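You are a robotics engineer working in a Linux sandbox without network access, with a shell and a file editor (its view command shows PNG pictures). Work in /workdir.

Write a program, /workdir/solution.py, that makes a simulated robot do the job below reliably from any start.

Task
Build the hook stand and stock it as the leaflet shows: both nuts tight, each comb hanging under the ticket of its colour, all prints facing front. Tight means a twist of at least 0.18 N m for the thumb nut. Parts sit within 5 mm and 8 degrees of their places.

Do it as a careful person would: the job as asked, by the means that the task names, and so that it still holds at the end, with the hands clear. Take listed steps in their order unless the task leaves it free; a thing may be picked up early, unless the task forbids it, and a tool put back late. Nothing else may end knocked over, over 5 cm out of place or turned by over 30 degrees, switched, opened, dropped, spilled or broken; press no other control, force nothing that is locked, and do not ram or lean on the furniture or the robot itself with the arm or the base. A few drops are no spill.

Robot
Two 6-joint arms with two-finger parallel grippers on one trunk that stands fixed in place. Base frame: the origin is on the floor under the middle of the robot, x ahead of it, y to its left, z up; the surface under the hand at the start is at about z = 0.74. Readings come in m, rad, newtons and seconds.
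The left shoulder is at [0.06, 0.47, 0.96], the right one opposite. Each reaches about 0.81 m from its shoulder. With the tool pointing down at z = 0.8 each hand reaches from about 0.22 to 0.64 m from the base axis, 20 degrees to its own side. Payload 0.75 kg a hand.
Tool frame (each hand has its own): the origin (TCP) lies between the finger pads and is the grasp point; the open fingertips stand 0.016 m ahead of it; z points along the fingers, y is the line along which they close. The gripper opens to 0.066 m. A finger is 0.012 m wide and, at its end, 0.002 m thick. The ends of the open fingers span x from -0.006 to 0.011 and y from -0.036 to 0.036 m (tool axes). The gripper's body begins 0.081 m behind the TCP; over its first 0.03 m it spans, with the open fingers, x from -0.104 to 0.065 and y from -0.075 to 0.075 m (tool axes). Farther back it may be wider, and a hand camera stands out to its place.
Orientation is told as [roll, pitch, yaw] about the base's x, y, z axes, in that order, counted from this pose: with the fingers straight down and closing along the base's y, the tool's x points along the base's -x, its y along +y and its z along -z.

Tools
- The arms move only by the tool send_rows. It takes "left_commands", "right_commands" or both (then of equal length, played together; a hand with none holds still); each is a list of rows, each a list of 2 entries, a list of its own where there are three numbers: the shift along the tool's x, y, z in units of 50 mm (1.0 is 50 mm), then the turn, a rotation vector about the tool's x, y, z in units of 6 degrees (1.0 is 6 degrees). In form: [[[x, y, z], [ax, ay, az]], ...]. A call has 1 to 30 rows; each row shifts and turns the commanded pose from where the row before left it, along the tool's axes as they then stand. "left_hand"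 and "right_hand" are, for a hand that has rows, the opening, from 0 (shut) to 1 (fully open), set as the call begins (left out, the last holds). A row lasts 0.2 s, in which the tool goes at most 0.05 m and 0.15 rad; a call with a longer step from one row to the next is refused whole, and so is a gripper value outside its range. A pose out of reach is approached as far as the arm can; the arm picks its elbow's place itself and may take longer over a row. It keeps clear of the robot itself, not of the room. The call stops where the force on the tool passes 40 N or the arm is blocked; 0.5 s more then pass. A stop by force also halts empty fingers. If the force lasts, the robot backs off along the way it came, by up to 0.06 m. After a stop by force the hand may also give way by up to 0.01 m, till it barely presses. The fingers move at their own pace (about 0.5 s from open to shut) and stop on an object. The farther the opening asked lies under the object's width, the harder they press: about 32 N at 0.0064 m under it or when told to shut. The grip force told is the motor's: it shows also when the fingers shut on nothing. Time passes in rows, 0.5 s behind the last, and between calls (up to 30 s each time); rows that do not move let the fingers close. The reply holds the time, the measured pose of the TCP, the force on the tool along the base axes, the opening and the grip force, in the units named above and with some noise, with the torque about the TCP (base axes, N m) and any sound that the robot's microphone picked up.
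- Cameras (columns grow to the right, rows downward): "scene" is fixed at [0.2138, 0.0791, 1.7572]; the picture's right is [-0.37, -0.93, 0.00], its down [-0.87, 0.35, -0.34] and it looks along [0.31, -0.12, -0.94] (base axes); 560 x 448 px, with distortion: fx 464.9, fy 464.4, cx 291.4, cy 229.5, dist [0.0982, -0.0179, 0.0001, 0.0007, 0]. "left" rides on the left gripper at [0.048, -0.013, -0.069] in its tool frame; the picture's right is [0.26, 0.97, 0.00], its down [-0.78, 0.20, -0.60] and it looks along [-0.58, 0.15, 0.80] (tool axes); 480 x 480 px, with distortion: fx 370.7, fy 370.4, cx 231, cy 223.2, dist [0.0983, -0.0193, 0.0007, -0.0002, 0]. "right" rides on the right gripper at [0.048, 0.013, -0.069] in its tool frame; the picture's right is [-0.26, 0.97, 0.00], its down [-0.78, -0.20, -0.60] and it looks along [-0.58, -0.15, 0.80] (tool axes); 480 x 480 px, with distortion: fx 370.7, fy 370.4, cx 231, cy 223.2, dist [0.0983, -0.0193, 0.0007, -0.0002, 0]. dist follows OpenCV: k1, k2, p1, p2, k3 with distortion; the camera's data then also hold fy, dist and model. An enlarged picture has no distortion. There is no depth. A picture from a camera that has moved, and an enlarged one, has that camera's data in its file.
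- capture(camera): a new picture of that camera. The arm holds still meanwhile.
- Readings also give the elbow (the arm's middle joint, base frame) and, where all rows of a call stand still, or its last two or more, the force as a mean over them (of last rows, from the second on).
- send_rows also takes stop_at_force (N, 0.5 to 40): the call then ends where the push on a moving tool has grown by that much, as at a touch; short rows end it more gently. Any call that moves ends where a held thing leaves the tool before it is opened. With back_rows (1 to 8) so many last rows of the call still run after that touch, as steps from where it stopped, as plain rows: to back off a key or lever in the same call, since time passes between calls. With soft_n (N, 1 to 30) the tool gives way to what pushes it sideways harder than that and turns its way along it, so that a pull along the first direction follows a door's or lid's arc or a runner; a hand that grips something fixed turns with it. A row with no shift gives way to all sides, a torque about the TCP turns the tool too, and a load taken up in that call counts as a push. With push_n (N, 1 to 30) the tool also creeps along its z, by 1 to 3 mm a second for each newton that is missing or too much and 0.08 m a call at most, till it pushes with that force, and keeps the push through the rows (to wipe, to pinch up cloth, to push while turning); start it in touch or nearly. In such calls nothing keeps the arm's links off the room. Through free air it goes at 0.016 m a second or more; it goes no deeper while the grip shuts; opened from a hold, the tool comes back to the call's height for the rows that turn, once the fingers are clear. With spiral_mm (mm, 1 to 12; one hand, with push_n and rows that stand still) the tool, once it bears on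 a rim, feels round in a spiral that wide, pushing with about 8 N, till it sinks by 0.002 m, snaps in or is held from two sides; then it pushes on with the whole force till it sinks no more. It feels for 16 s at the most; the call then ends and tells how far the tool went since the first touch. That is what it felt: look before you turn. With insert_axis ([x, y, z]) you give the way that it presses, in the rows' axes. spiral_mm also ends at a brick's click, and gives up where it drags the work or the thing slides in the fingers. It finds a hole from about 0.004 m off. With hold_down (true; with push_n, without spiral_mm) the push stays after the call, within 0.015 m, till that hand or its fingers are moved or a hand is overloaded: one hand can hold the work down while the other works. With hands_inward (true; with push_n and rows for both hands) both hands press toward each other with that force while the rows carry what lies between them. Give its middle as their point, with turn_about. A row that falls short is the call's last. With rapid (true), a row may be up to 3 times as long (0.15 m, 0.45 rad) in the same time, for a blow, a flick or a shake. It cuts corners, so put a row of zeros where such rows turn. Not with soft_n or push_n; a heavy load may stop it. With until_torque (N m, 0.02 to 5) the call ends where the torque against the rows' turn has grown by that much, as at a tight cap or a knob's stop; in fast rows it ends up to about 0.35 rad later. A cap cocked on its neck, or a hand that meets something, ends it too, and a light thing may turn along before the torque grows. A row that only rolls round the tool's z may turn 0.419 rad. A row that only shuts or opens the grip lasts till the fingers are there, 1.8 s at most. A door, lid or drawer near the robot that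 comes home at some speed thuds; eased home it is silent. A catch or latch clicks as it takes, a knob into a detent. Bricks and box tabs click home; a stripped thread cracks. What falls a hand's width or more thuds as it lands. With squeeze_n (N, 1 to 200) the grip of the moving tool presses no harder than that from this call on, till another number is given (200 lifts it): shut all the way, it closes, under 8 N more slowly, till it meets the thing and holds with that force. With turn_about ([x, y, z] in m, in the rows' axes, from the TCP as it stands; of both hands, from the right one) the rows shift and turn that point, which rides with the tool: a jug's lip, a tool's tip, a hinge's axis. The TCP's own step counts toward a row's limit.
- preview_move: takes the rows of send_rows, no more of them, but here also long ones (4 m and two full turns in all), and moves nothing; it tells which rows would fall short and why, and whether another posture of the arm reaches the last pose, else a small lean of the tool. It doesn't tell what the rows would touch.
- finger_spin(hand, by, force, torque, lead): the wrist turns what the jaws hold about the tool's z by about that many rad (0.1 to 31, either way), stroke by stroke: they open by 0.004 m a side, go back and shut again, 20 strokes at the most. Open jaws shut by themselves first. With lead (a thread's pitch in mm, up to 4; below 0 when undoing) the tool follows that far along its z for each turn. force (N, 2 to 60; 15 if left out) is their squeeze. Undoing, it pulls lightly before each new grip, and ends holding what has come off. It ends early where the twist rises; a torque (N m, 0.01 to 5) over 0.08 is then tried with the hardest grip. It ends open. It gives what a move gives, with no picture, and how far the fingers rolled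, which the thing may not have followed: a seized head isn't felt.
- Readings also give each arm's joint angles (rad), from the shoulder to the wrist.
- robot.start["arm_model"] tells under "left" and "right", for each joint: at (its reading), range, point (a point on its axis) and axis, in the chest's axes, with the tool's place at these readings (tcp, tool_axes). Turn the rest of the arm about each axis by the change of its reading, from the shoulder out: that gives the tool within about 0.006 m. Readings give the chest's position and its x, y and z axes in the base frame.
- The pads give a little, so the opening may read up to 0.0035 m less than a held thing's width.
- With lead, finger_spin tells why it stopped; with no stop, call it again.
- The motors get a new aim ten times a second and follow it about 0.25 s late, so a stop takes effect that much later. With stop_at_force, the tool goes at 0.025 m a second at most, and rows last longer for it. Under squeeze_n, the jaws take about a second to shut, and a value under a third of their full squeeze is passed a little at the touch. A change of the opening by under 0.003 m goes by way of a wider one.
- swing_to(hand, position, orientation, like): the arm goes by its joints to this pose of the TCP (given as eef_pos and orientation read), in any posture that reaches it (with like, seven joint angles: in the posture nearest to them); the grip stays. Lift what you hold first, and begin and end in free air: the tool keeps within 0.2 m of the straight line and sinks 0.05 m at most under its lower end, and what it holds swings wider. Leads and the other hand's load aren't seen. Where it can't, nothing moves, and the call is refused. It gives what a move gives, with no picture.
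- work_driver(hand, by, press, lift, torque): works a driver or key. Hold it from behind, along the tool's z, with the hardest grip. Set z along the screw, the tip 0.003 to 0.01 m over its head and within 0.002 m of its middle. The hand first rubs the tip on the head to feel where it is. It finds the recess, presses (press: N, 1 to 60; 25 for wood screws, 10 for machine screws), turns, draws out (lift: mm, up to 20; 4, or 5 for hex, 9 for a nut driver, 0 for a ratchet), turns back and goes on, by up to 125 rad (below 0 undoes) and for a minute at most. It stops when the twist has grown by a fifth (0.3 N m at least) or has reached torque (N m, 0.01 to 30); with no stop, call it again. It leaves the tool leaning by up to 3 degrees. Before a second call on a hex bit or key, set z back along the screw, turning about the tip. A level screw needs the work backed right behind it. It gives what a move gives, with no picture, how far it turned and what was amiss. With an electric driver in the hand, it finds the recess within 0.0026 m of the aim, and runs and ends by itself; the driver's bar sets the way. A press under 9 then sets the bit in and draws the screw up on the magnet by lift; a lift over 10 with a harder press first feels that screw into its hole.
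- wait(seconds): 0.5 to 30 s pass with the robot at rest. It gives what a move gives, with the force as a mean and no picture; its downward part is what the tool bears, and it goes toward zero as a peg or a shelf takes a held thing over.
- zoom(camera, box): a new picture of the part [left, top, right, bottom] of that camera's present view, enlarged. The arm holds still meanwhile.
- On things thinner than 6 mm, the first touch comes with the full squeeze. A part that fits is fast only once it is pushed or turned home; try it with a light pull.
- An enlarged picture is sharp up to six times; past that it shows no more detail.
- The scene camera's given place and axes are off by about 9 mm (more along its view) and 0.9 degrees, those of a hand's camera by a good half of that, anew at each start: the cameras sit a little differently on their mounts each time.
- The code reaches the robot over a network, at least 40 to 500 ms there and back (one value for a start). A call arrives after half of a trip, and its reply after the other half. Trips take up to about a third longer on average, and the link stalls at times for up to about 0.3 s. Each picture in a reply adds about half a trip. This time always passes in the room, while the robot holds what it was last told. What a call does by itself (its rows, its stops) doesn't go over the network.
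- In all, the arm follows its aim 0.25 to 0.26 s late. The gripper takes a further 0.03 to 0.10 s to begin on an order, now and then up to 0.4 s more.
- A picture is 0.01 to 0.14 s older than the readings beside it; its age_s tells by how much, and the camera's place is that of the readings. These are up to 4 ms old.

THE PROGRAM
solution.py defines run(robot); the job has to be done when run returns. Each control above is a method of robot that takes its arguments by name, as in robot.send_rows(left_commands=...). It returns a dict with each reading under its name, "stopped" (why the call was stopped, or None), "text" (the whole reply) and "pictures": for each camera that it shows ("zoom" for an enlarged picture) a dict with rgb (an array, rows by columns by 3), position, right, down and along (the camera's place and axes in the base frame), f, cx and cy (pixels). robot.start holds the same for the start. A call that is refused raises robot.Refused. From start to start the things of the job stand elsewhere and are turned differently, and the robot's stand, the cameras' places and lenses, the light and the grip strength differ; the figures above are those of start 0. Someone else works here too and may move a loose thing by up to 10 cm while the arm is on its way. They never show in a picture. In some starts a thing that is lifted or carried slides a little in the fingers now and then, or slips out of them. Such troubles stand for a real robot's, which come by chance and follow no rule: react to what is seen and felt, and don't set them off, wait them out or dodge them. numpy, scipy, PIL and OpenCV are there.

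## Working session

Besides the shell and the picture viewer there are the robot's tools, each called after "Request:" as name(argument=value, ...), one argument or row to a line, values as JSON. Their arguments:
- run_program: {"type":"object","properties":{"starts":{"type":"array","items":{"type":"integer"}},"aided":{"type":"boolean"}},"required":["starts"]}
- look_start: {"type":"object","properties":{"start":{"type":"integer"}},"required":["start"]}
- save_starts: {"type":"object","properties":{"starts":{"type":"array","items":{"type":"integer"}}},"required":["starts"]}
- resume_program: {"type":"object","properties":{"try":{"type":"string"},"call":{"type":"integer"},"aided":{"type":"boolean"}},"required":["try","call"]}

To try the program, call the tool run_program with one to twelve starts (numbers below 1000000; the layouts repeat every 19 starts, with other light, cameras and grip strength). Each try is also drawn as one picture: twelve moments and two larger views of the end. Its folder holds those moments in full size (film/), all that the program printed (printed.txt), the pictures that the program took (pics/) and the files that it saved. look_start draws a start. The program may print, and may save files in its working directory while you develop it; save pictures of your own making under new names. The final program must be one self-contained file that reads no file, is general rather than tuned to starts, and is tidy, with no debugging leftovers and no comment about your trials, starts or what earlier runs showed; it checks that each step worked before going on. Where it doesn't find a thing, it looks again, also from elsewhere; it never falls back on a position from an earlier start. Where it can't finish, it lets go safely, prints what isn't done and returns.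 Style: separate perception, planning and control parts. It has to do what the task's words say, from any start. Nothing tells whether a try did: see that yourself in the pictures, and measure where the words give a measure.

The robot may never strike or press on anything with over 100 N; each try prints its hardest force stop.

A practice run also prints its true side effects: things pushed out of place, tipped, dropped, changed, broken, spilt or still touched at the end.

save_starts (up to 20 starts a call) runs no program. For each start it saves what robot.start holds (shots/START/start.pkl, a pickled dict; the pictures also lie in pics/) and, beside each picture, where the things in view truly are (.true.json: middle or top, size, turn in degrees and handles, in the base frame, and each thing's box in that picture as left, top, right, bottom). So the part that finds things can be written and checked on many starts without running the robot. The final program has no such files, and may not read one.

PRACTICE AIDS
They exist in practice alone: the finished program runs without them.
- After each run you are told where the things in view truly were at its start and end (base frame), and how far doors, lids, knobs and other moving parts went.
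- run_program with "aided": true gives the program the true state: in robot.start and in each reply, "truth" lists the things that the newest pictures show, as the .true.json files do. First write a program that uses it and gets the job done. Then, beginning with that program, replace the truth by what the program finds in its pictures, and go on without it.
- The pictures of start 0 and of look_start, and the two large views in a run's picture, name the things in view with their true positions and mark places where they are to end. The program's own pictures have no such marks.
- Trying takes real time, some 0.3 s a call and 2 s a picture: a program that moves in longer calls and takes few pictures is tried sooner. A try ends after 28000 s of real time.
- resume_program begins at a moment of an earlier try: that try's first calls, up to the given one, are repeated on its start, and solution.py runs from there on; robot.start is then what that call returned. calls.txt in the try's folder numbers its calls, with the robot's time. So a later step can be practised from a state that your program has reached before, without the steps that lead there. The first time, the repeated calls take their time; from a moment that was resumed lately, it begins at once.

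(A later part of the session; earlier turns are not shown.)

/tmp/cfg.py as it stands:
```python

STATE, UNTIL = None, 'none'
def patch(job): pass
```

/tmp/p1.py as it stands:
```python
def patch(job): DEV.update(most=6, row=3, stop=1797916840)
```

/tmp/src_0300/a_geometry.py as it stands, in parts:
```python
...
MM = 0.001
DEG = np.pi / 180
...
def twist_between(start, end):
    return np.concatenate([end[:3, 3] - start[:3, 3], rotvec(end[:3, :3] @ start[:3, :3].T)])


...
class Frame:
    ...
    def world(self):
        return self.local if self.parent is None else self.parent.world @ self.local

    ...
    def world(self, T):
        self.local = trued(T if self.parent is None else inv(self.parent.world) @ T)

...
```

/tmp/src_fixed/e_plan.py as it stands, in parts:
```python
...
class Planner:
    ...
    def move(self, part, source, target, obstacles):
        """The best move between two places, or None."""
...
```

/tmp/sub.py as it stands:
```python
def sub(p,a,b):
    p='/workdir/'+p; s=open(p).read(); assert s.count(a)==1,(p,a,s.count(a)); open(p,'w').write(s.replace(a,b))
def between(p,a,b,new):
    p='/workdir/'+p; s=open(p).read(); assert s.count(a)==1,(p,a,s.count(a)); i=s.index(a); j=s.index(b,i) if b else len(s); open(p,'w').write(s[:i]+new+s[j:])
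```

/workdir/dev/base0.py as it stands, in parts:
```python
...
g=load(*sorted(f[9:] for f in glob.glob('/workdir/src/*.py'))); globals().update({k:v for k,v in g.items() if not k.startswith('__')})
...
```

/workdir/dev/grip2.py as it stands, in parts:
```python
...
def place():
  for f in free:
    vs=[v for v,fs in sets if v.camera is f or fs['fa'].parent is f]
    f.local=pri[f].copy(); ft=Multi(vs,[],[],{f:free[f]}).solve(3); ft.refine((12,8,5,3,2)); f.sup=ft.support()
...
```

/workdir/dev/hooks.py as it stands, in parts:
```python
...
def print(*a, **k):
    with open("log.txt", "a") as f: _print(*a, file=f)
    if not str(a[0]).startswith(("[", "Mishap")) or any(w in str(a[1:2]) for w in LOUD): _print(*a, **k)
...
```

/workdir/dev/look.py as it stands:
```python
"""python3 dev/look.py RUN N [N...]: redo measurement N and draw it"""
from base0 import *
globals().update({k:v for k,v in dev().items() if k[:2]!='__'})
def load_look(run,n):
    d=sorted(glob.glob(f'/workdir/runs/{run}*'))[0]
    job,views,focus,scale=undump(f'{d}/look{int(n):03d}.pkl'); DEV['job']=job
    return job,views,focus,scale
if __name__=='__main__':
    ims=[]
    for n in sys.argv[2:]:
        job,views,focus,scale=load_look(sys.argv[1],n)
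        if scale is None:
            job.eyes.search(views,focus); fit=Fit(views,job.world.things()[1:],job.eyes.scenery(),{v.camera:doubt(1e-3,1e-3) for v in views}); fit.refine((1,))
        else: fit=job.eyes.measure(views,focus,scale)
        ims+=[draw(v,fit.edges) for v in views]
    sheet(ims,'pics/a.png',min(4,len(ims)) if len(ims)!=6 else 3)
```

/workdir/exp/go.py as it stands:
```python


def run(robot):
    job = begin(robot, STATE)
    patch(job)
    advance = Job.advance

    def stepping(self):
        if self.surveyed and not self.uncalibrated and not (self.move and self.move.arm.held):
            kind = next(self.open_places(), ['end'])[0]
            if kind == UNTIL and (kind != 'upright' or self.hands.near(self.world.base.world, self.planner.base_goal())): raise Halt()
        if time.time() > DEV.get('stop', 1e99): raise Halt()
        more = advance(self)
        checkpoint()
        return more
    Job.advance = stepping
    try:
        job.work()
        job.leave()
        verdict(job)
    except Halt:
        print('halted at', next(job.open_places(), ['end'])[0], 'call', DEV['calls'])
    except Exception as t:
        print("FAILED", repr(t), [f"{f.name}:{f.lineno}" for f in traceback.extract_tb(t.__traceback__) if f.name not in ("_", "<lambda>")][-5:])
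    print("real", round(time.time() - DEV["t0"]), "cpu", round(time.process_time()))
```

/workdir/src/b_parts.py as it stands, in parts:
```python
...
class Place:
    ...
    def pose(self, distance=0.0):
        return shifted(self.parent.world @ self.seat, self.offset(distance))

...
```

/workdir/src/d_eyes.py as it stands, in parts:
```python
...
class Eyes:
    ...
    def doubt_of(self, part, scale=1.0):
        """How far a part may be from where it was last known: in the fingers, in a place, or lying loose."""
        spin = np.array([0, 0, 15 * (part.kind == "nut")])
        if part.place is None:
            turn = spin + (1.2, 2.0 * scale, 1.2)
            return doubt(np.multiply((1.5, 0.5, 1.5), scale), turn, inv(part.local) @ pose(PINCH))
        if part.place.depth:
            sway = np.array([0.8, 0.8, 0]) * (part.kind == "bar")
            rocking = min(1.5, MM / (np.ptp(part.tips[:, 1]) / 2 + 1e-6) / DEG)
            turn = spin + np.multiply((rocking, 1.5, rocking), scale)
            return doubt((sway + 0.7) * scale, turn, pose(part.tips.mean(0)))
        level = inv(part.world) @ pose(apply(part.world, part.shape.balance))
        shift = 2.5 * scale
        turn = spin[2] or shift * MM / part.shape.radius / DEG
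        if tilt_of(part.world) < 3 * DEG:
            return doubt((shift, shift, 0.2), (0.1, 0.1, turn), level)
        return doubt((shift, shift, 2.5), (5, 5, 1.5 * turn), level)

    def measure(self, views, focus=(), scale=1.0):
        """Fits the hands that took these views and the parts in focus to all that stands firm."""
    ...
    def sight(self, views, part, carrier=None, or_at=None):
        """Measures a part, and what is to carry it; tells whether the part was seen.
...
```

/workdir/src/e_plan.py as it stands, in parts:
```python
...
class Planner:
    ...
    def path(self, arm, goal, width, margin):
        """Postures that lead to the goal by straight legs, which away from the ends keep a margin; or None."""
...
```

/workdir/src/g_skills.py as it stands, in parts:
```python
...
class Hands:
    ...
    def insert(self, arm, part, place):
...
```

View /workdir/pics/a.png

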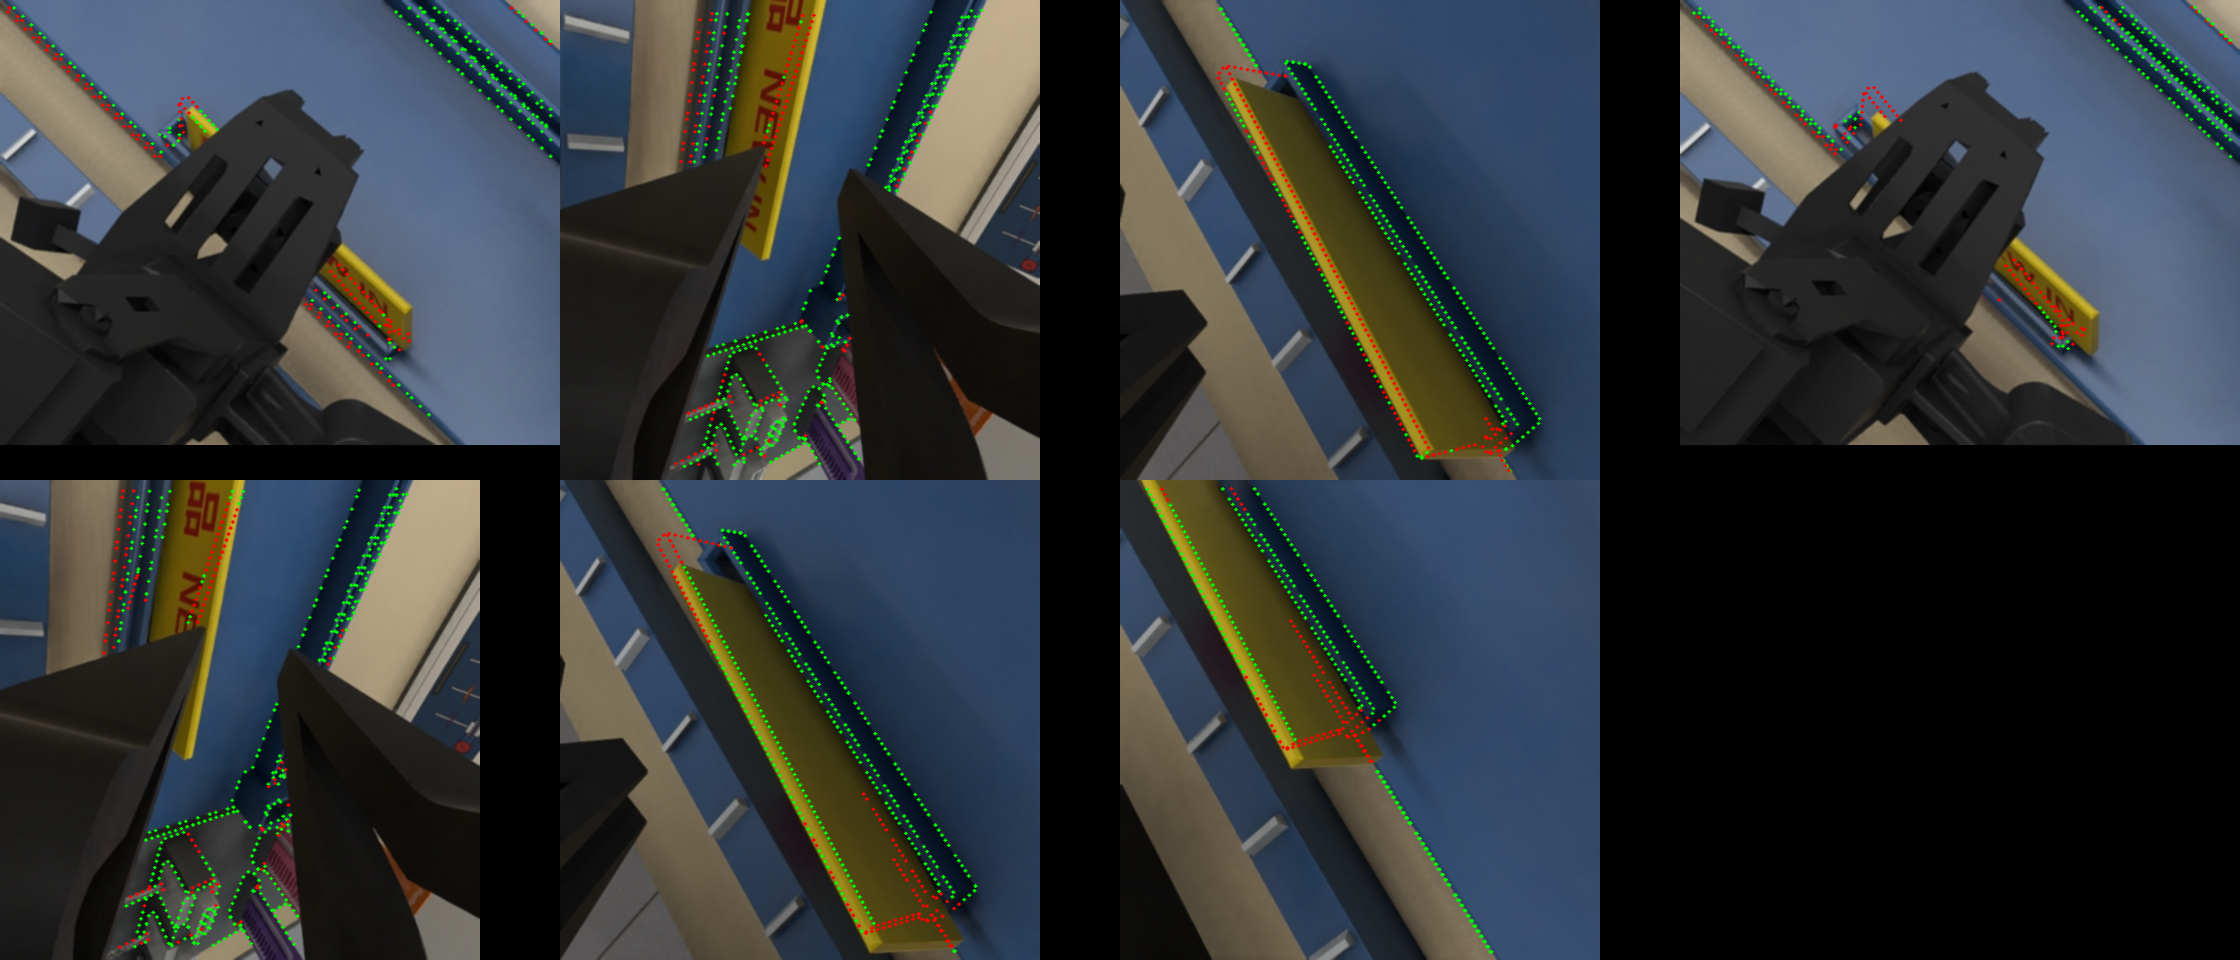

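```bash
cd /workdir && for d in runs/0[34]*; do n=$(grep -n "CARRY sign" $d/log.txt 2>/dev/null | head -1 | cut -d: -f1); [ -n "$n" ] && { echo -n "$d: "; tail -n +$n $d/log.txt | grep -v truth | awk '/width 22.0/{print substr(a,index(a," F "),60) "|" substr(b,index(b," F "),80); exit} / s -?[0-9]/{a=b;b=$0}'; }; done
python3 - <<'EOF'
import sys; sys.path.insert(0,'dev')
from sub import *
sub('src/d_eyes.py','''            rocking = min(1.5, MM / (np.ptp(part.tips[:, 1]) / 2 + 1e-6) / DEG)
''','''            resting = part.seated or part.parent is self.world.table
            rocking = min(1.5, MM / (resting * np.ptp(part.tips[:, 1]) / 2 + 1e-6) / DEG)
''')
EOF
cat > /tmp/w/s1.py <<'EOF'
import sys,re,time; sys.path.insert(0,'/workdir/dev')
from look import *
for run,n in (('046_start28',42),('046_start28',43),('045_start137',138),('046_start137',42)):
  for sure in (0.55,0.9):
    job,views,focus,scale=load_look(run,n); p=focus[0]; job.eyes.SURE=sure
    g['say']=lambda *a:0
    job.eyes.sight(views,p,or_at=job.move.place.pose())
    print(run,n,sure,twist_between(p.place.seat,p.local)*U, round(job.eyes.measure(views,[p]).seen[p],2))
EOF
python3 /tmp/w/s1.py
```

```text
runs/031_start26:  F [-0.3  2.1 10.5] s 2.0 off [ 1.8  0.7 -0.   1.6  0.7  0.1| F [-5.4 10.1 13.3] s 1.0 off [ 1.4  1.2 -0.2  1.9  1.2 -0. ]
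runs/031_start27:  F [-2.6  2.1  5.4] s 1.3 off [-0.5 -0.   0.1  0.3 -0.   0.1| F [-5.1  6.  11.5] s 0.5 off [-0.1 -0.2  0.   0.6 -0.2  0.1]
runs/031_start31:  F [-1.2  0.2  8.8] s 0.5 off [ 0.  -0.6 -0.3  0.  -0.6  0.4| F [-3.1  1.  13.1] s 0.0 off [ 0.2 -0.9 -0.4  0.2 -0.9  0.6]
runs/035_start22:  F [ 2.8 -5.2  3.9] s 1.0 off [ 0.5 -0.9  0.1  0.3 -0.8 -0.3| F [ 0.  -2.   5.7] s 0.5 off [ 0.7 -0.9  0.2  0.5 -0.8 -0.2]
runs/035_start28:  F [-2.   5.7  6.4] s -0.7 off [ 2.   1.1 -0.3  2.3  1.1  0.| F [-4.3 10.4  6. ] s -1.2 off [ 2.3  1.2 -0.2  2.4  1.2  0.3]
runs/044_start109:  F [-2.2  6.2 12.1] s 1.3 off [ 1.5  0.7  0.1  2.2  0.7 -0.3| F [-1.9  2.4 15. ] s 0.8 off [ 1.7  0.9  0.1  2.6  0.9 -0.2]
runs/045_start112:  F [-0.3  0.5 12. ] s 1.3 off [ 2.   0.7 -0.2  1.5  0.7  0.2| F [-4.9 10.8  8.3] s 0.8 off [ 1.9  0.9 -0.2  1.7  0.9  0.3]
runs/045_start120:  F [-0.9 -0.8 13.8] s 0.5 off [ 1.  -4.1 -1.   0.6 -4.1  1.1| F [-3.3  4.6 14.4] s 0.3 off [ 1.  -4.4 -1.3  0.8 -4.4  1.1]
runs/045_start137:  F [ 0.2 -1.4 10.3] s 1.0 off [ 0.6 -1.6 -0.2  1.6 -1.6  0. | F [-3.3  2.  10.1] s 0.3 off [-0.1 -1.9 -0.3  1.7 -1.9  0.3]
runs/046_start137:  F [-0.8 -1.5  4.9] s 0.3 off [ 0.1 -3.1 -0.5 -0.9 -3.1  0.7| F [-3.5  4.   6.5] s -0.5 off [ 0.1 -3.1 -0.6 -0.9 -3.   0.5]
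runs/046_start28:  F [-1.  -4.5 13.8] s 3.0 off [ 0.8 -1.7  0.2  0.7 -1.7 -0.1| F [-3.2 -1.3 18.5] s 2.8 off [ 0.6 -2.5 -0.2  0.7 -2.5  0. ]
046_start28 42 0.55 [ 0.28  0.06  3.11 -5.07  6.23  0.38] 0.74
046_start28 42 0.9 [ 0.28  0.06  3.11 -5.07  6.23  0.38] 0.74
046_start28 43 0.55 [-1.1  -1.47  0.    1.08  6.26 -4.31] 0.66
046_start28 43 0.9 [ 0.13 -3.41  3.23 -5.46  6.31  0.61] 0.79
045_start137 138 0.55 [ 1.21  0.07  0.   -4.27  6.39  0.98] 0.87
045_start137 138 0.9 [ 1.21  0.07  0.   -4.27  6.39  0.98] 0.86
046_start137 42 0.55 [-0.63  0.49  0.   -0.06  6.87  0.1 ] 0.78
046_start137 42 0.9 [-0.63  0.49  0.   -0.06  6.87  0.1 ] 0.77
```

```bash
cd /workdir; ls; wc -l src/*.py; cat build.sh batch.sh mk.sh
```

```text
batch.sh
build.sh
dev
exp
mk.sh
pics
runs
shots
solution.py
src
src_old
start0
   267 src/a_geometry.py
   395 src/b_parts.py
   469 src/c_vision.py
   325 src/d_eyes.py
   545 src/e_plan.py
   320 src/f_arm.py
   368 src/g_skills.py
   249 src/h_job.py
  2938 total
#!/bin/bash
cd /workdir
if [ -z "$1" ]; then cat src/*.py > solution.py; else cat src/*.py dev/hooks.py "$@" > solution.py; fi
python3 -c "import ast;ast.parse(open('solution.py').read())"
#!/bin/bash
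# batch.sh MINUTES [STATE] [UNTIL] [ROW] [MOST]
cd /workdir
echo "def patch(job): DEV.update(most=${5:-6}, row=${4:-3}, stop=$(( $(date +%s) + $1 * 60 )))" > /tmp/p1.py
./mk.sh ${2:--} ${3:-none} /tmp/p1.py
#!/bin/bash
# mk.sh STATE(run:call or -) UNTIL [exp file]
cd /workdir
if [ "$1" = "-" ]; then S=None; else S="'/workdir/runs/${1%:*}/state$(printf %04d ${1#*:}).pkl'"; fi
printf "\nSTATE, UNTIL = $S, '$2'\ndef patch(job): pass\n" > /tmp/cfg.py
./build.sh /tmp/cfg.py exp/go.py $3
```

```bash
cd /workdir; cat src/d_eyes.py
```

```text
# ======================================================================================
# Perception: keeping the world up to date with the robot's cameras
# ======================================================================================

class Eyes:
    """Takes pictures and measures from them where the kit, its parts and the hands are."""
    SEEN, SURE, CERTAIN, FIELD = 0.4, 0.55, 0.7, 0.13

    def __init__(self, robot, world, arms):
        self.robot, self.world, self.arms = robot, world, arms
        pictures = robot.start["pictures"]
        self.scene_camera = Frame("scene camera", camera_pose(pictures["scene"]))
        self.lenses = {arm: View(pictures[arm.side], arm.camera) for arm in arms}
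        self.lenses[None] = View(pictures["scene"], self.scene_camera)

    def scenery(self):
        return self.world.things() + [frame for arm in self.arms for frame in arm.body]

    def take(self, arm, reply):
        picture = next(iter(reply["pictures"].values()))
        if arm:
            arm.read_picture(picture)
        return View(picture, self.lenses[arm].camera)

    def capture(self, arm=None):
        """A whole picture of a hand's camera, or of the scene camera."""
        return self.take(arm, self.robot.capture(camera=arm.side if arm else "scene"))

    def box(self, arm, point, field):
        """The part of a camera's picture that shows a field of this width round a point."""
        lens = self.lenses[arm]
        depth = max(apply(inv(lens.camera.world), point)[2], 0.02)
        half = np.clip(field / depth * lens.focal[0] / lens.size[1], 1 / 6, 1) * lens.size / 2
        middle = np.clip(lens.project(point), half, lens.size - half)
        return np.concatenate([middle - half, middle + half])

    def zooms(self, arm, points, field):
        """Enlarged pictures that together show those of the points which the camera can see."""
        views = []
        for point in points:
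            if self.lenses[arm].shows(point) and not any(view.shows(point, 60) for view in views):
                box = np.round(self.box(arm, point, field)).astype(int).tolist()
                views.append(self.take(arm, self.robot.zoom(camera=arm.side if arm else "scene", box=box)))
        return views

    def foreseen(self, arm, points):
        """Views, without pictures, like those that enlarging these points would give."""
        lens, views = self.lenses[arm], []
        for point in points:
            if lens.shows(point) and not any(view.shows(point, 60) for view in views):
                box, view = self.box(arm, point, self.FIELD), copy.copy(lens)
                times = lens.size[0] / (box[2] - box[0])
                view.focal, view.centre = lens.focal * times, (lens.centre - box[:2]) * times
                view.field = lens.flats(box.reshape(2, 2))
                views.append(view)
        return views

    def doubt_of(self, part, scale=1.0):
        """How far a part may be from where it was last known: in the fingers, in a place, or lying loose."""
        spin = np.array([0, 0, 15 * (part.kind == "nut")])
        if part.place is None:
            turn = spin + (1.2, 2.0 * scale, 1.2)
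            return doubt(np.multiply((1.5, 0.5, 1.5), scale), turn, inv(part.local) @ pose(PINCH))
        if part.place.depth:
            sway = np.array([0.8, 0.8, 0]) * (part.kind == "bar")
            resting = part.seated or part.parent is self.world.table
            rocking = min(1.5, MM / (resting * np.ptp(part.tips[:, 1]) / 2 + 1e-6) / DEG)
            turn = spin + np.multiply((rocking, 1.5, rocking), scale)
            return doubt((sway + 0.7) * scale, turn, pose(part.tips.mean(0)))
        level = inv(part.world) @ pose(apply(part.world, part.shape.balance))
        shift = 2.5 * scale
        turn = spin[2] or shift * MM / part.shape.radius / DEG
        if tilt_of(part.world) < 3 * DEG:
            return doubt((shift, shift, 0.2), (0.1, 0.1, turn), level)
        return doubt((shift, shift, 2.5), (5, 5, 1.5 * turn), level)

    def measure(self, views, focus=(), scale=1.0):
        """Fits the hands that took these views and the parts in focus to all that stands firm."""
        world = self.world
        arms = [arm for arm in self.arms if any(view.camera is arm.camera for view in views)]
        firm = [part for part in world.known() if part.place and (part.place.depth or part is world.base)]
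        firm = [part for part in firm if any(Fit.in_sight(view, part) for view in views)]
        loose = [part for part in focus if part not in firm or scale > 1]
        free = {part: self.doubt_of(part, 0.4 if part is world.base else 1.0) for part in firm}
        free.update({arm.hand: arm.calibration.uncertainty(arm.joints) for arm in arms})
        free.update({part: self.doubt_of(part, scale) for part in loose})
        if not free:
            raise Trouble("nothing known is in sight")
        order = [world.base] * (world.base in firm and world.base not in loose) + [arm.hand for arm in arms]
        order += [part for part in focus[::-1] if part in free and part not in order]
        before = {frame: frame.local for frame in free}
        fit = fit_in_turn(views, world.mats + list(dict.fromkeys(firm + loose)), self.scenery(), free, order)
        fit.seen = {part: fit.support(part) for part in {*focus, *firm}}
        for arm in arms:
            self.learn(arm, fit, [view for view in views if view.camera is arm.camera])
        for part in fit.seen:
            if not (part in focus or part is world.base) or not self.convinces(part, fit.seen[part]):
                part.local = before[part]
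            world.settle(part)
        return fit

    def convinces(self, part, support):
        """A part that is felt between the fingers need not be seen as well as others."""
        return support >= (self.SEEN if part.place else 0.25)

    def learn(self, arm, fit, views):
        support = max(fit.support(view=view) for view in views)
        if support > 0.3:
            sure = fit.spread(arm.hand, self.world.table, np.zeros(3)) < Calibration.NOISE * 1.5
            arm.calibration.learn(arm.joints, arm.hand.world, support > 0.45 and sure.all())
        arm.place_frames()

    def sight(self, views, part, carrier=None, or_at=None):
        """Measures a part, and what is to carry it; tells whether the part was seen.

        If it does not quite fit where it should be, it is sought more widely, and round another pose as well.
        """
        starts = [part.local] + ([] if or_at is None else [inv(part.parent.world) @ or_at])
        fit = self.measure(views, [part] + [carrier] * (carrier is not None))
        stand = [other for other in fit.seen if other is not part and self.world.base in other.chain()]
        for group, least in ((stand, 0.3), ([carrier] * (carrier is not None), 0.2)):
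            counts = [fit.count(other) for other in group]
            if sum(counts) > 100 and np.average([fit.seen[other] for other in group], weights=counts) < least:
                raise Missing(self.world.base if group is stand else carrier)
        best, local = fit.seen[part], part.local
        for part.local in starts:
            if best < self.SURE and (support := self.measure(views, [part], 3.5).seen[part]) > best + 0.06:
                best, local = support, part.local
        part.local = local
        return self.convinces(part, best)

    def follow_base(self, least):
        """Looks for the base, with all that it carries, round its last place; tells whether it was seen so well."""
        world, base, last = self.world, self.world.base, self.world.base.world
        views = self.zooms(None, [last[:3, 3]], 0.56)
        if self.search(views, base, last) > least:
            return True
        world.lay(base, last)
        return False

    @staticmethod
    def find_mount(arm, views):
        """Finds the camera's place on the hand from the open fingers; tells how well the worse one fits.

        The fingers alone are dark in all views, so they stand out in the brightest mix of these.
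        """
        mix, free, results = copy.copy(views[0]), {arm.camera: doubt(3.3, 0.4)}, []
        mix.image = np.max([view.image for view in views], 0)
        for shift in itertools.product((-7, 0, 7), (-7, 0, 7), range(-14, 15, 7)):
            arm.camera.local = shifted(arm.told_mount, np.multiply(shift, MM))
            fit = Fit([mix], arm.fingers, arm.fingers, free).solve()
            results.append((min(map(fit.support, arm.fingers)), arm.camera.local[:3, 3]))
        arm.camera.local = pose(max(results, key=lambda result: result[0])[1], arm.told_mount[:3, :3])
        return min(map(Fit(views, arm.fingers, arm.fingers, free).solve().support, arm.fingers))

    def calibrate(self, arm, looks):
        """Finds the camera's place on the hand, then the arm's errors from each look; tells whether all that fits."""
        if self.find_mount(arm, [view for view, _ in looks]) < self.SEEN:
            return False
        now, supports = arm.joints, []
        for view, arm.joints in looks:
            arm.place_frames()
            supports.append(self.measure([view]).support(view=view))
        arm.joints = now
        arm.place_frames()
        return np.median(supports) > 0.45

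    def kit_guesses(self, view):
        """The likeliest poses of the kit, by the look of its two grey mats on the wooden table."""
        def warmth(colours):
            return np.float32(tones(colours).imag + 0.35 * np.log(colours.mean(-1) + 12))

        def grid(xs, ys):
            return np.stack(np.meshgrid(np.arange(*xs, 5 * MM), np.arange(*ys, 5 * MM), 0.0), -1)[:, :, 0]

        table, found = self.world.table, []
        ground, around = grid((0, 1.1), (-0.9, 0.9)) + UP * TABLE_HEIGHT, grid((-0.17, 0.27), (-0.5, 0.5))
        seen = warmth(view.sample(view.project(ground)))
        for yaw in range(-12, 13, 3):
            table.local = pose((0.42, 0, TABLE_HEIGHT), about_z(yaw * DEG))
            x, y, _ = np.moveaxis(around @ about_z(yaw * DEG) / MM, -1, 0)
            near = np.min([np.max([MAT_X[0] - x, x - MAT_X[1], low - y, y - high], 0) for low, high in MATS_Y], 0) < 35
            rays = apply(inv(view.camera.world), around[near] + table.local[:3, 3])
            expected = warmth(Caster(view.camera.world, self.world.things()).cast(rays[:, :2] / rays[:, 2:])[1])
            pattern = np.zeros(near.shape, np.float32)
            pattern[near] = expected - expected.mean()
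            scores = cv2.matchTemplate(seen, pattern, cv2.TM_CCORR)
            for row, column in np.argwhere(scores == cv2.dilate(scores, np.ones((9, 9)))):
                found.append((scores[row, column], pose(ground[row, column] - around[0, 0], about_z(yaw * DEG))))
        return distinct(found, 5, 0.03, 5 * DEG)

    def find_kit(self):
        """Finds the mats with what stands on them, and sets the scene camera right by them."""
        view, world, camera = self.capture(), self.world, self.scene_camera.local
        for kind in KINDS:
            for part, place in zip(world.of_kind(kind), world.holders(kind)):
                world.put(part, place)
        subjects, results = world.things()[1:], []
        free = {world.table: doubt((8, 8, 0.01), (0.01, 0.01, 1.5)), self.scene_camera: doubt((6, 6, 9), 0.7)}
        for world.table.local in self.kit_guesses(view):
            fit = Fit([view], subjects, self.scenery(), free).solve()
            results.append((fit.support(), fit.state()))
            self.scene_camera.local = camera
        support, state = max(results, key=lambda result: result[0])
        if support < self.SEEN:
            raise Trouble("the kit's mats were not found")
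        fit.restore(state)
        views = self.overview()
        Fit(views, subjects, self.scenery(), {self.scene_camera: doubt(4, 0.3)}).solve()
        return views

    def overview(self):
        """Enlarged pictures of the whole work place."""
        spots = apply(self.world.table.world, np.array([(40, 330, 20), (40, -10, 0), (30, -340, 20)]) * MM)
        return [view for spot in spots for view in self.zooms(None, [spot], 0.52)]

    def colour_shares(self, views, part, colours):
        """For each colour, how many pixels of the part's place show it, and how many pixels that place has."""
        pixels = []
        for view in views:
            rows, columns = np.nonzero(cv2.erode(silhouette(view, [(part.shape, part.world)]), np.ones((3, 3))))
            spots = np.column_stack([columns, rows])[::1 + len(rows) // 300]
            if len(spots):
                (own, paint), (scene, _) = (Caster(view.camera.world, things).cast(view.flats(spots))
                                            for things in ([part], self.scenery()))
                spots = spots[(own < 8) & (own < scene + MM) & (likeness(paint, part.shape.colour) > 0)]
                pixels.append(view.image[spots[:, 1], spots[:, 0]] * colour_gain(view, self.scenery()))
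        pixels = np.vstack([np.zeros((0, 3)), *pixels])
        return np.array([(likeness(pixels, colour) > 0).sum() for colour in colours]), len(pixels)

    def colours_place(self, views, part):
        """Whether a part's colour fills its place in a holder, though shade may hide its edges."""
        (count,), total = self.colour_shares(views, part, [part.shape.colour])
        return bool(part.place.depth and part.colour) and count > 0.5 * total > 10

    def check_holders(self, views):
        """Sorts out which colour stands in which holder, and which holders are empty."""
        world = self.world
        for kind in ("comb", "ticket"):
            parts = world.of_kind(kind)
            places = [part.place for part in parts]
            counts = [self.colour_shares(views, part, COLOURS.values()) for part in parts]
            shares = np.array([count / (total + 10) for count, total in counts])
            order = max(itertools.permutations(range(len(parts))), key=lambda row: shares[row, range(len(row))].sum())
            for part, index in zip(parts, order):
                world.put(part, places[index])
        for part in world.known():
            if self.absent(views, part):
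                world.lose(part)

    def absent(self, views, part):
        """Whether these views should show a part at its place and do not."""
        fit = Fit(views, [part], self.scenery(), {part: self.doubt_of(part)}).solve()
        absent = fit.count() > 10 and fit.support() < self.SEEN
        if absent or part.place.depth:
            fit.restore(fit.priors)
        return absent

    def close_up(self, part):
        """Enlarged pictures of the scene camera that show a part."""
        return self.zooms(None, [apply(part.world, part.shape.middle)], max(3.5 * part.shape.radius, self.FIELD))

    def search(self, views, part, like=None):
        """Looks for a part wherever it may sit or lie in these views, or only turned like a given pose.

        Tells how well the best find fits them.
        """
        world, found = self.world, [(0.0, None, None)]
        world.lose(part)
        maps = [self.evidence(view, part) for view in views]

        def candidates():
            yield [place.rest or place for place in world.vacancies(part.kind)]
            for lies in [part.lies[:1]] if part is world.base else [part.lies[:1], part.lies[1:]]:
                poses = [T for view, evidence in zip(views, maps)
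                         for T in sightings(view, evidence, part.shape, lies, world.ground)]
                poses = poses if like is None else [T for T in [like, *poses] if gap_between(like, T)[1] < 90 * DEG]
                yield [world.spot(T) for T in poses]

        for places in candidates():
            for place in places:
                world.put(part, place)
                if all((earlier.misfit(part) > np.array([5 * MM, 9 * DEG])).any() for _, earlier, _ in found[1:]):
                    found.append((self.likelihood(views, part), place, part.world))
            world.lose(part)
            if part.kind != "hook" and max(entry[0] for entry in found) > self.CERTAIN:
                break
        score, place, T = max(found, key=lambda entry: entry[0])
        if score:
            world.put(part, place if place.depth else world.spot(T), T)
        return score

    def likelihood(self, views, part):
        """Fits a part to the views near its place; tells from 0 to 1 how well its edges and its colour show there."""
        fit = Fit(views, [part], self.scenery(), {part: self.doubt_of(part, 2.0)}).solve()
        if fit.support() < self.SEEN:
            return 0.0
        (count,), total = self.colour_shares(views, part, [part.shape.colour])
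        return fit.support() * min(1, fit.count() / 30) * min(1, 0.5 + count / total) if count > 0.2 * total else 0.0

    def locate(self, views, part):
        """Searches these views of the scene camera; for a small part, enlargements of what could be that part."""
        if part.shape.radius < 0.1:
            self.world.lose(part)
            found = [[view.on_level(blob, TABLE_HEIGHT + 10 * MM)
                      for blob in blobs(view, self.evidence(view, part), part.shape)] for view in views]
            spots = [spot for group in itertools.zip_longest(*found) for spot in group if spot is not None]
            views = self.zooms(None, spots[:5], max(3.5 * part.shape.radius, self.FIELD))
        return self.search(views, part)

    def evidence(self, view, part):
        """Where the picture has the part's colour on the table without a known thing to account for it."""
        world = self.world
        evidence = likeness(view.image * colour_gain(view, self.scenery()), part.shape.colour)
        known = [thing for thing in self.scenery() if thing is not world.table and thing not in world.mats]
        alike = [thing for thing in known if likeness(thing.shape.colour, part.shape.colour) > 0]
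        hidden = silhouette(view, [(thing.shape, thing.world) for thing in known]) > 0
        evidence[hidden] = np.maximum(evidence[hidden], -0.15)
        evidence[cv2.dilate(silhouette(view, [(thing.shape, thing.world) for thing in alike]), np.ones((5, 5))) > 0] = -0.3
        pixels = np.stack(np.meshgrid(*map(np.arange, view.size)), -1)
        x, y, _ = np.moveaxis(apply(inv(world.table.world), view.on_level(pixels, TABLE_HEIGHT + 10 * MM)) / MM, -1, 0)
        evidence[(x < TABLE_FRONT - 10) | (x > 265) | (y < TABLE_END - 5) | (y > 530)] = -0.3
        return np.float32(evidence)
```

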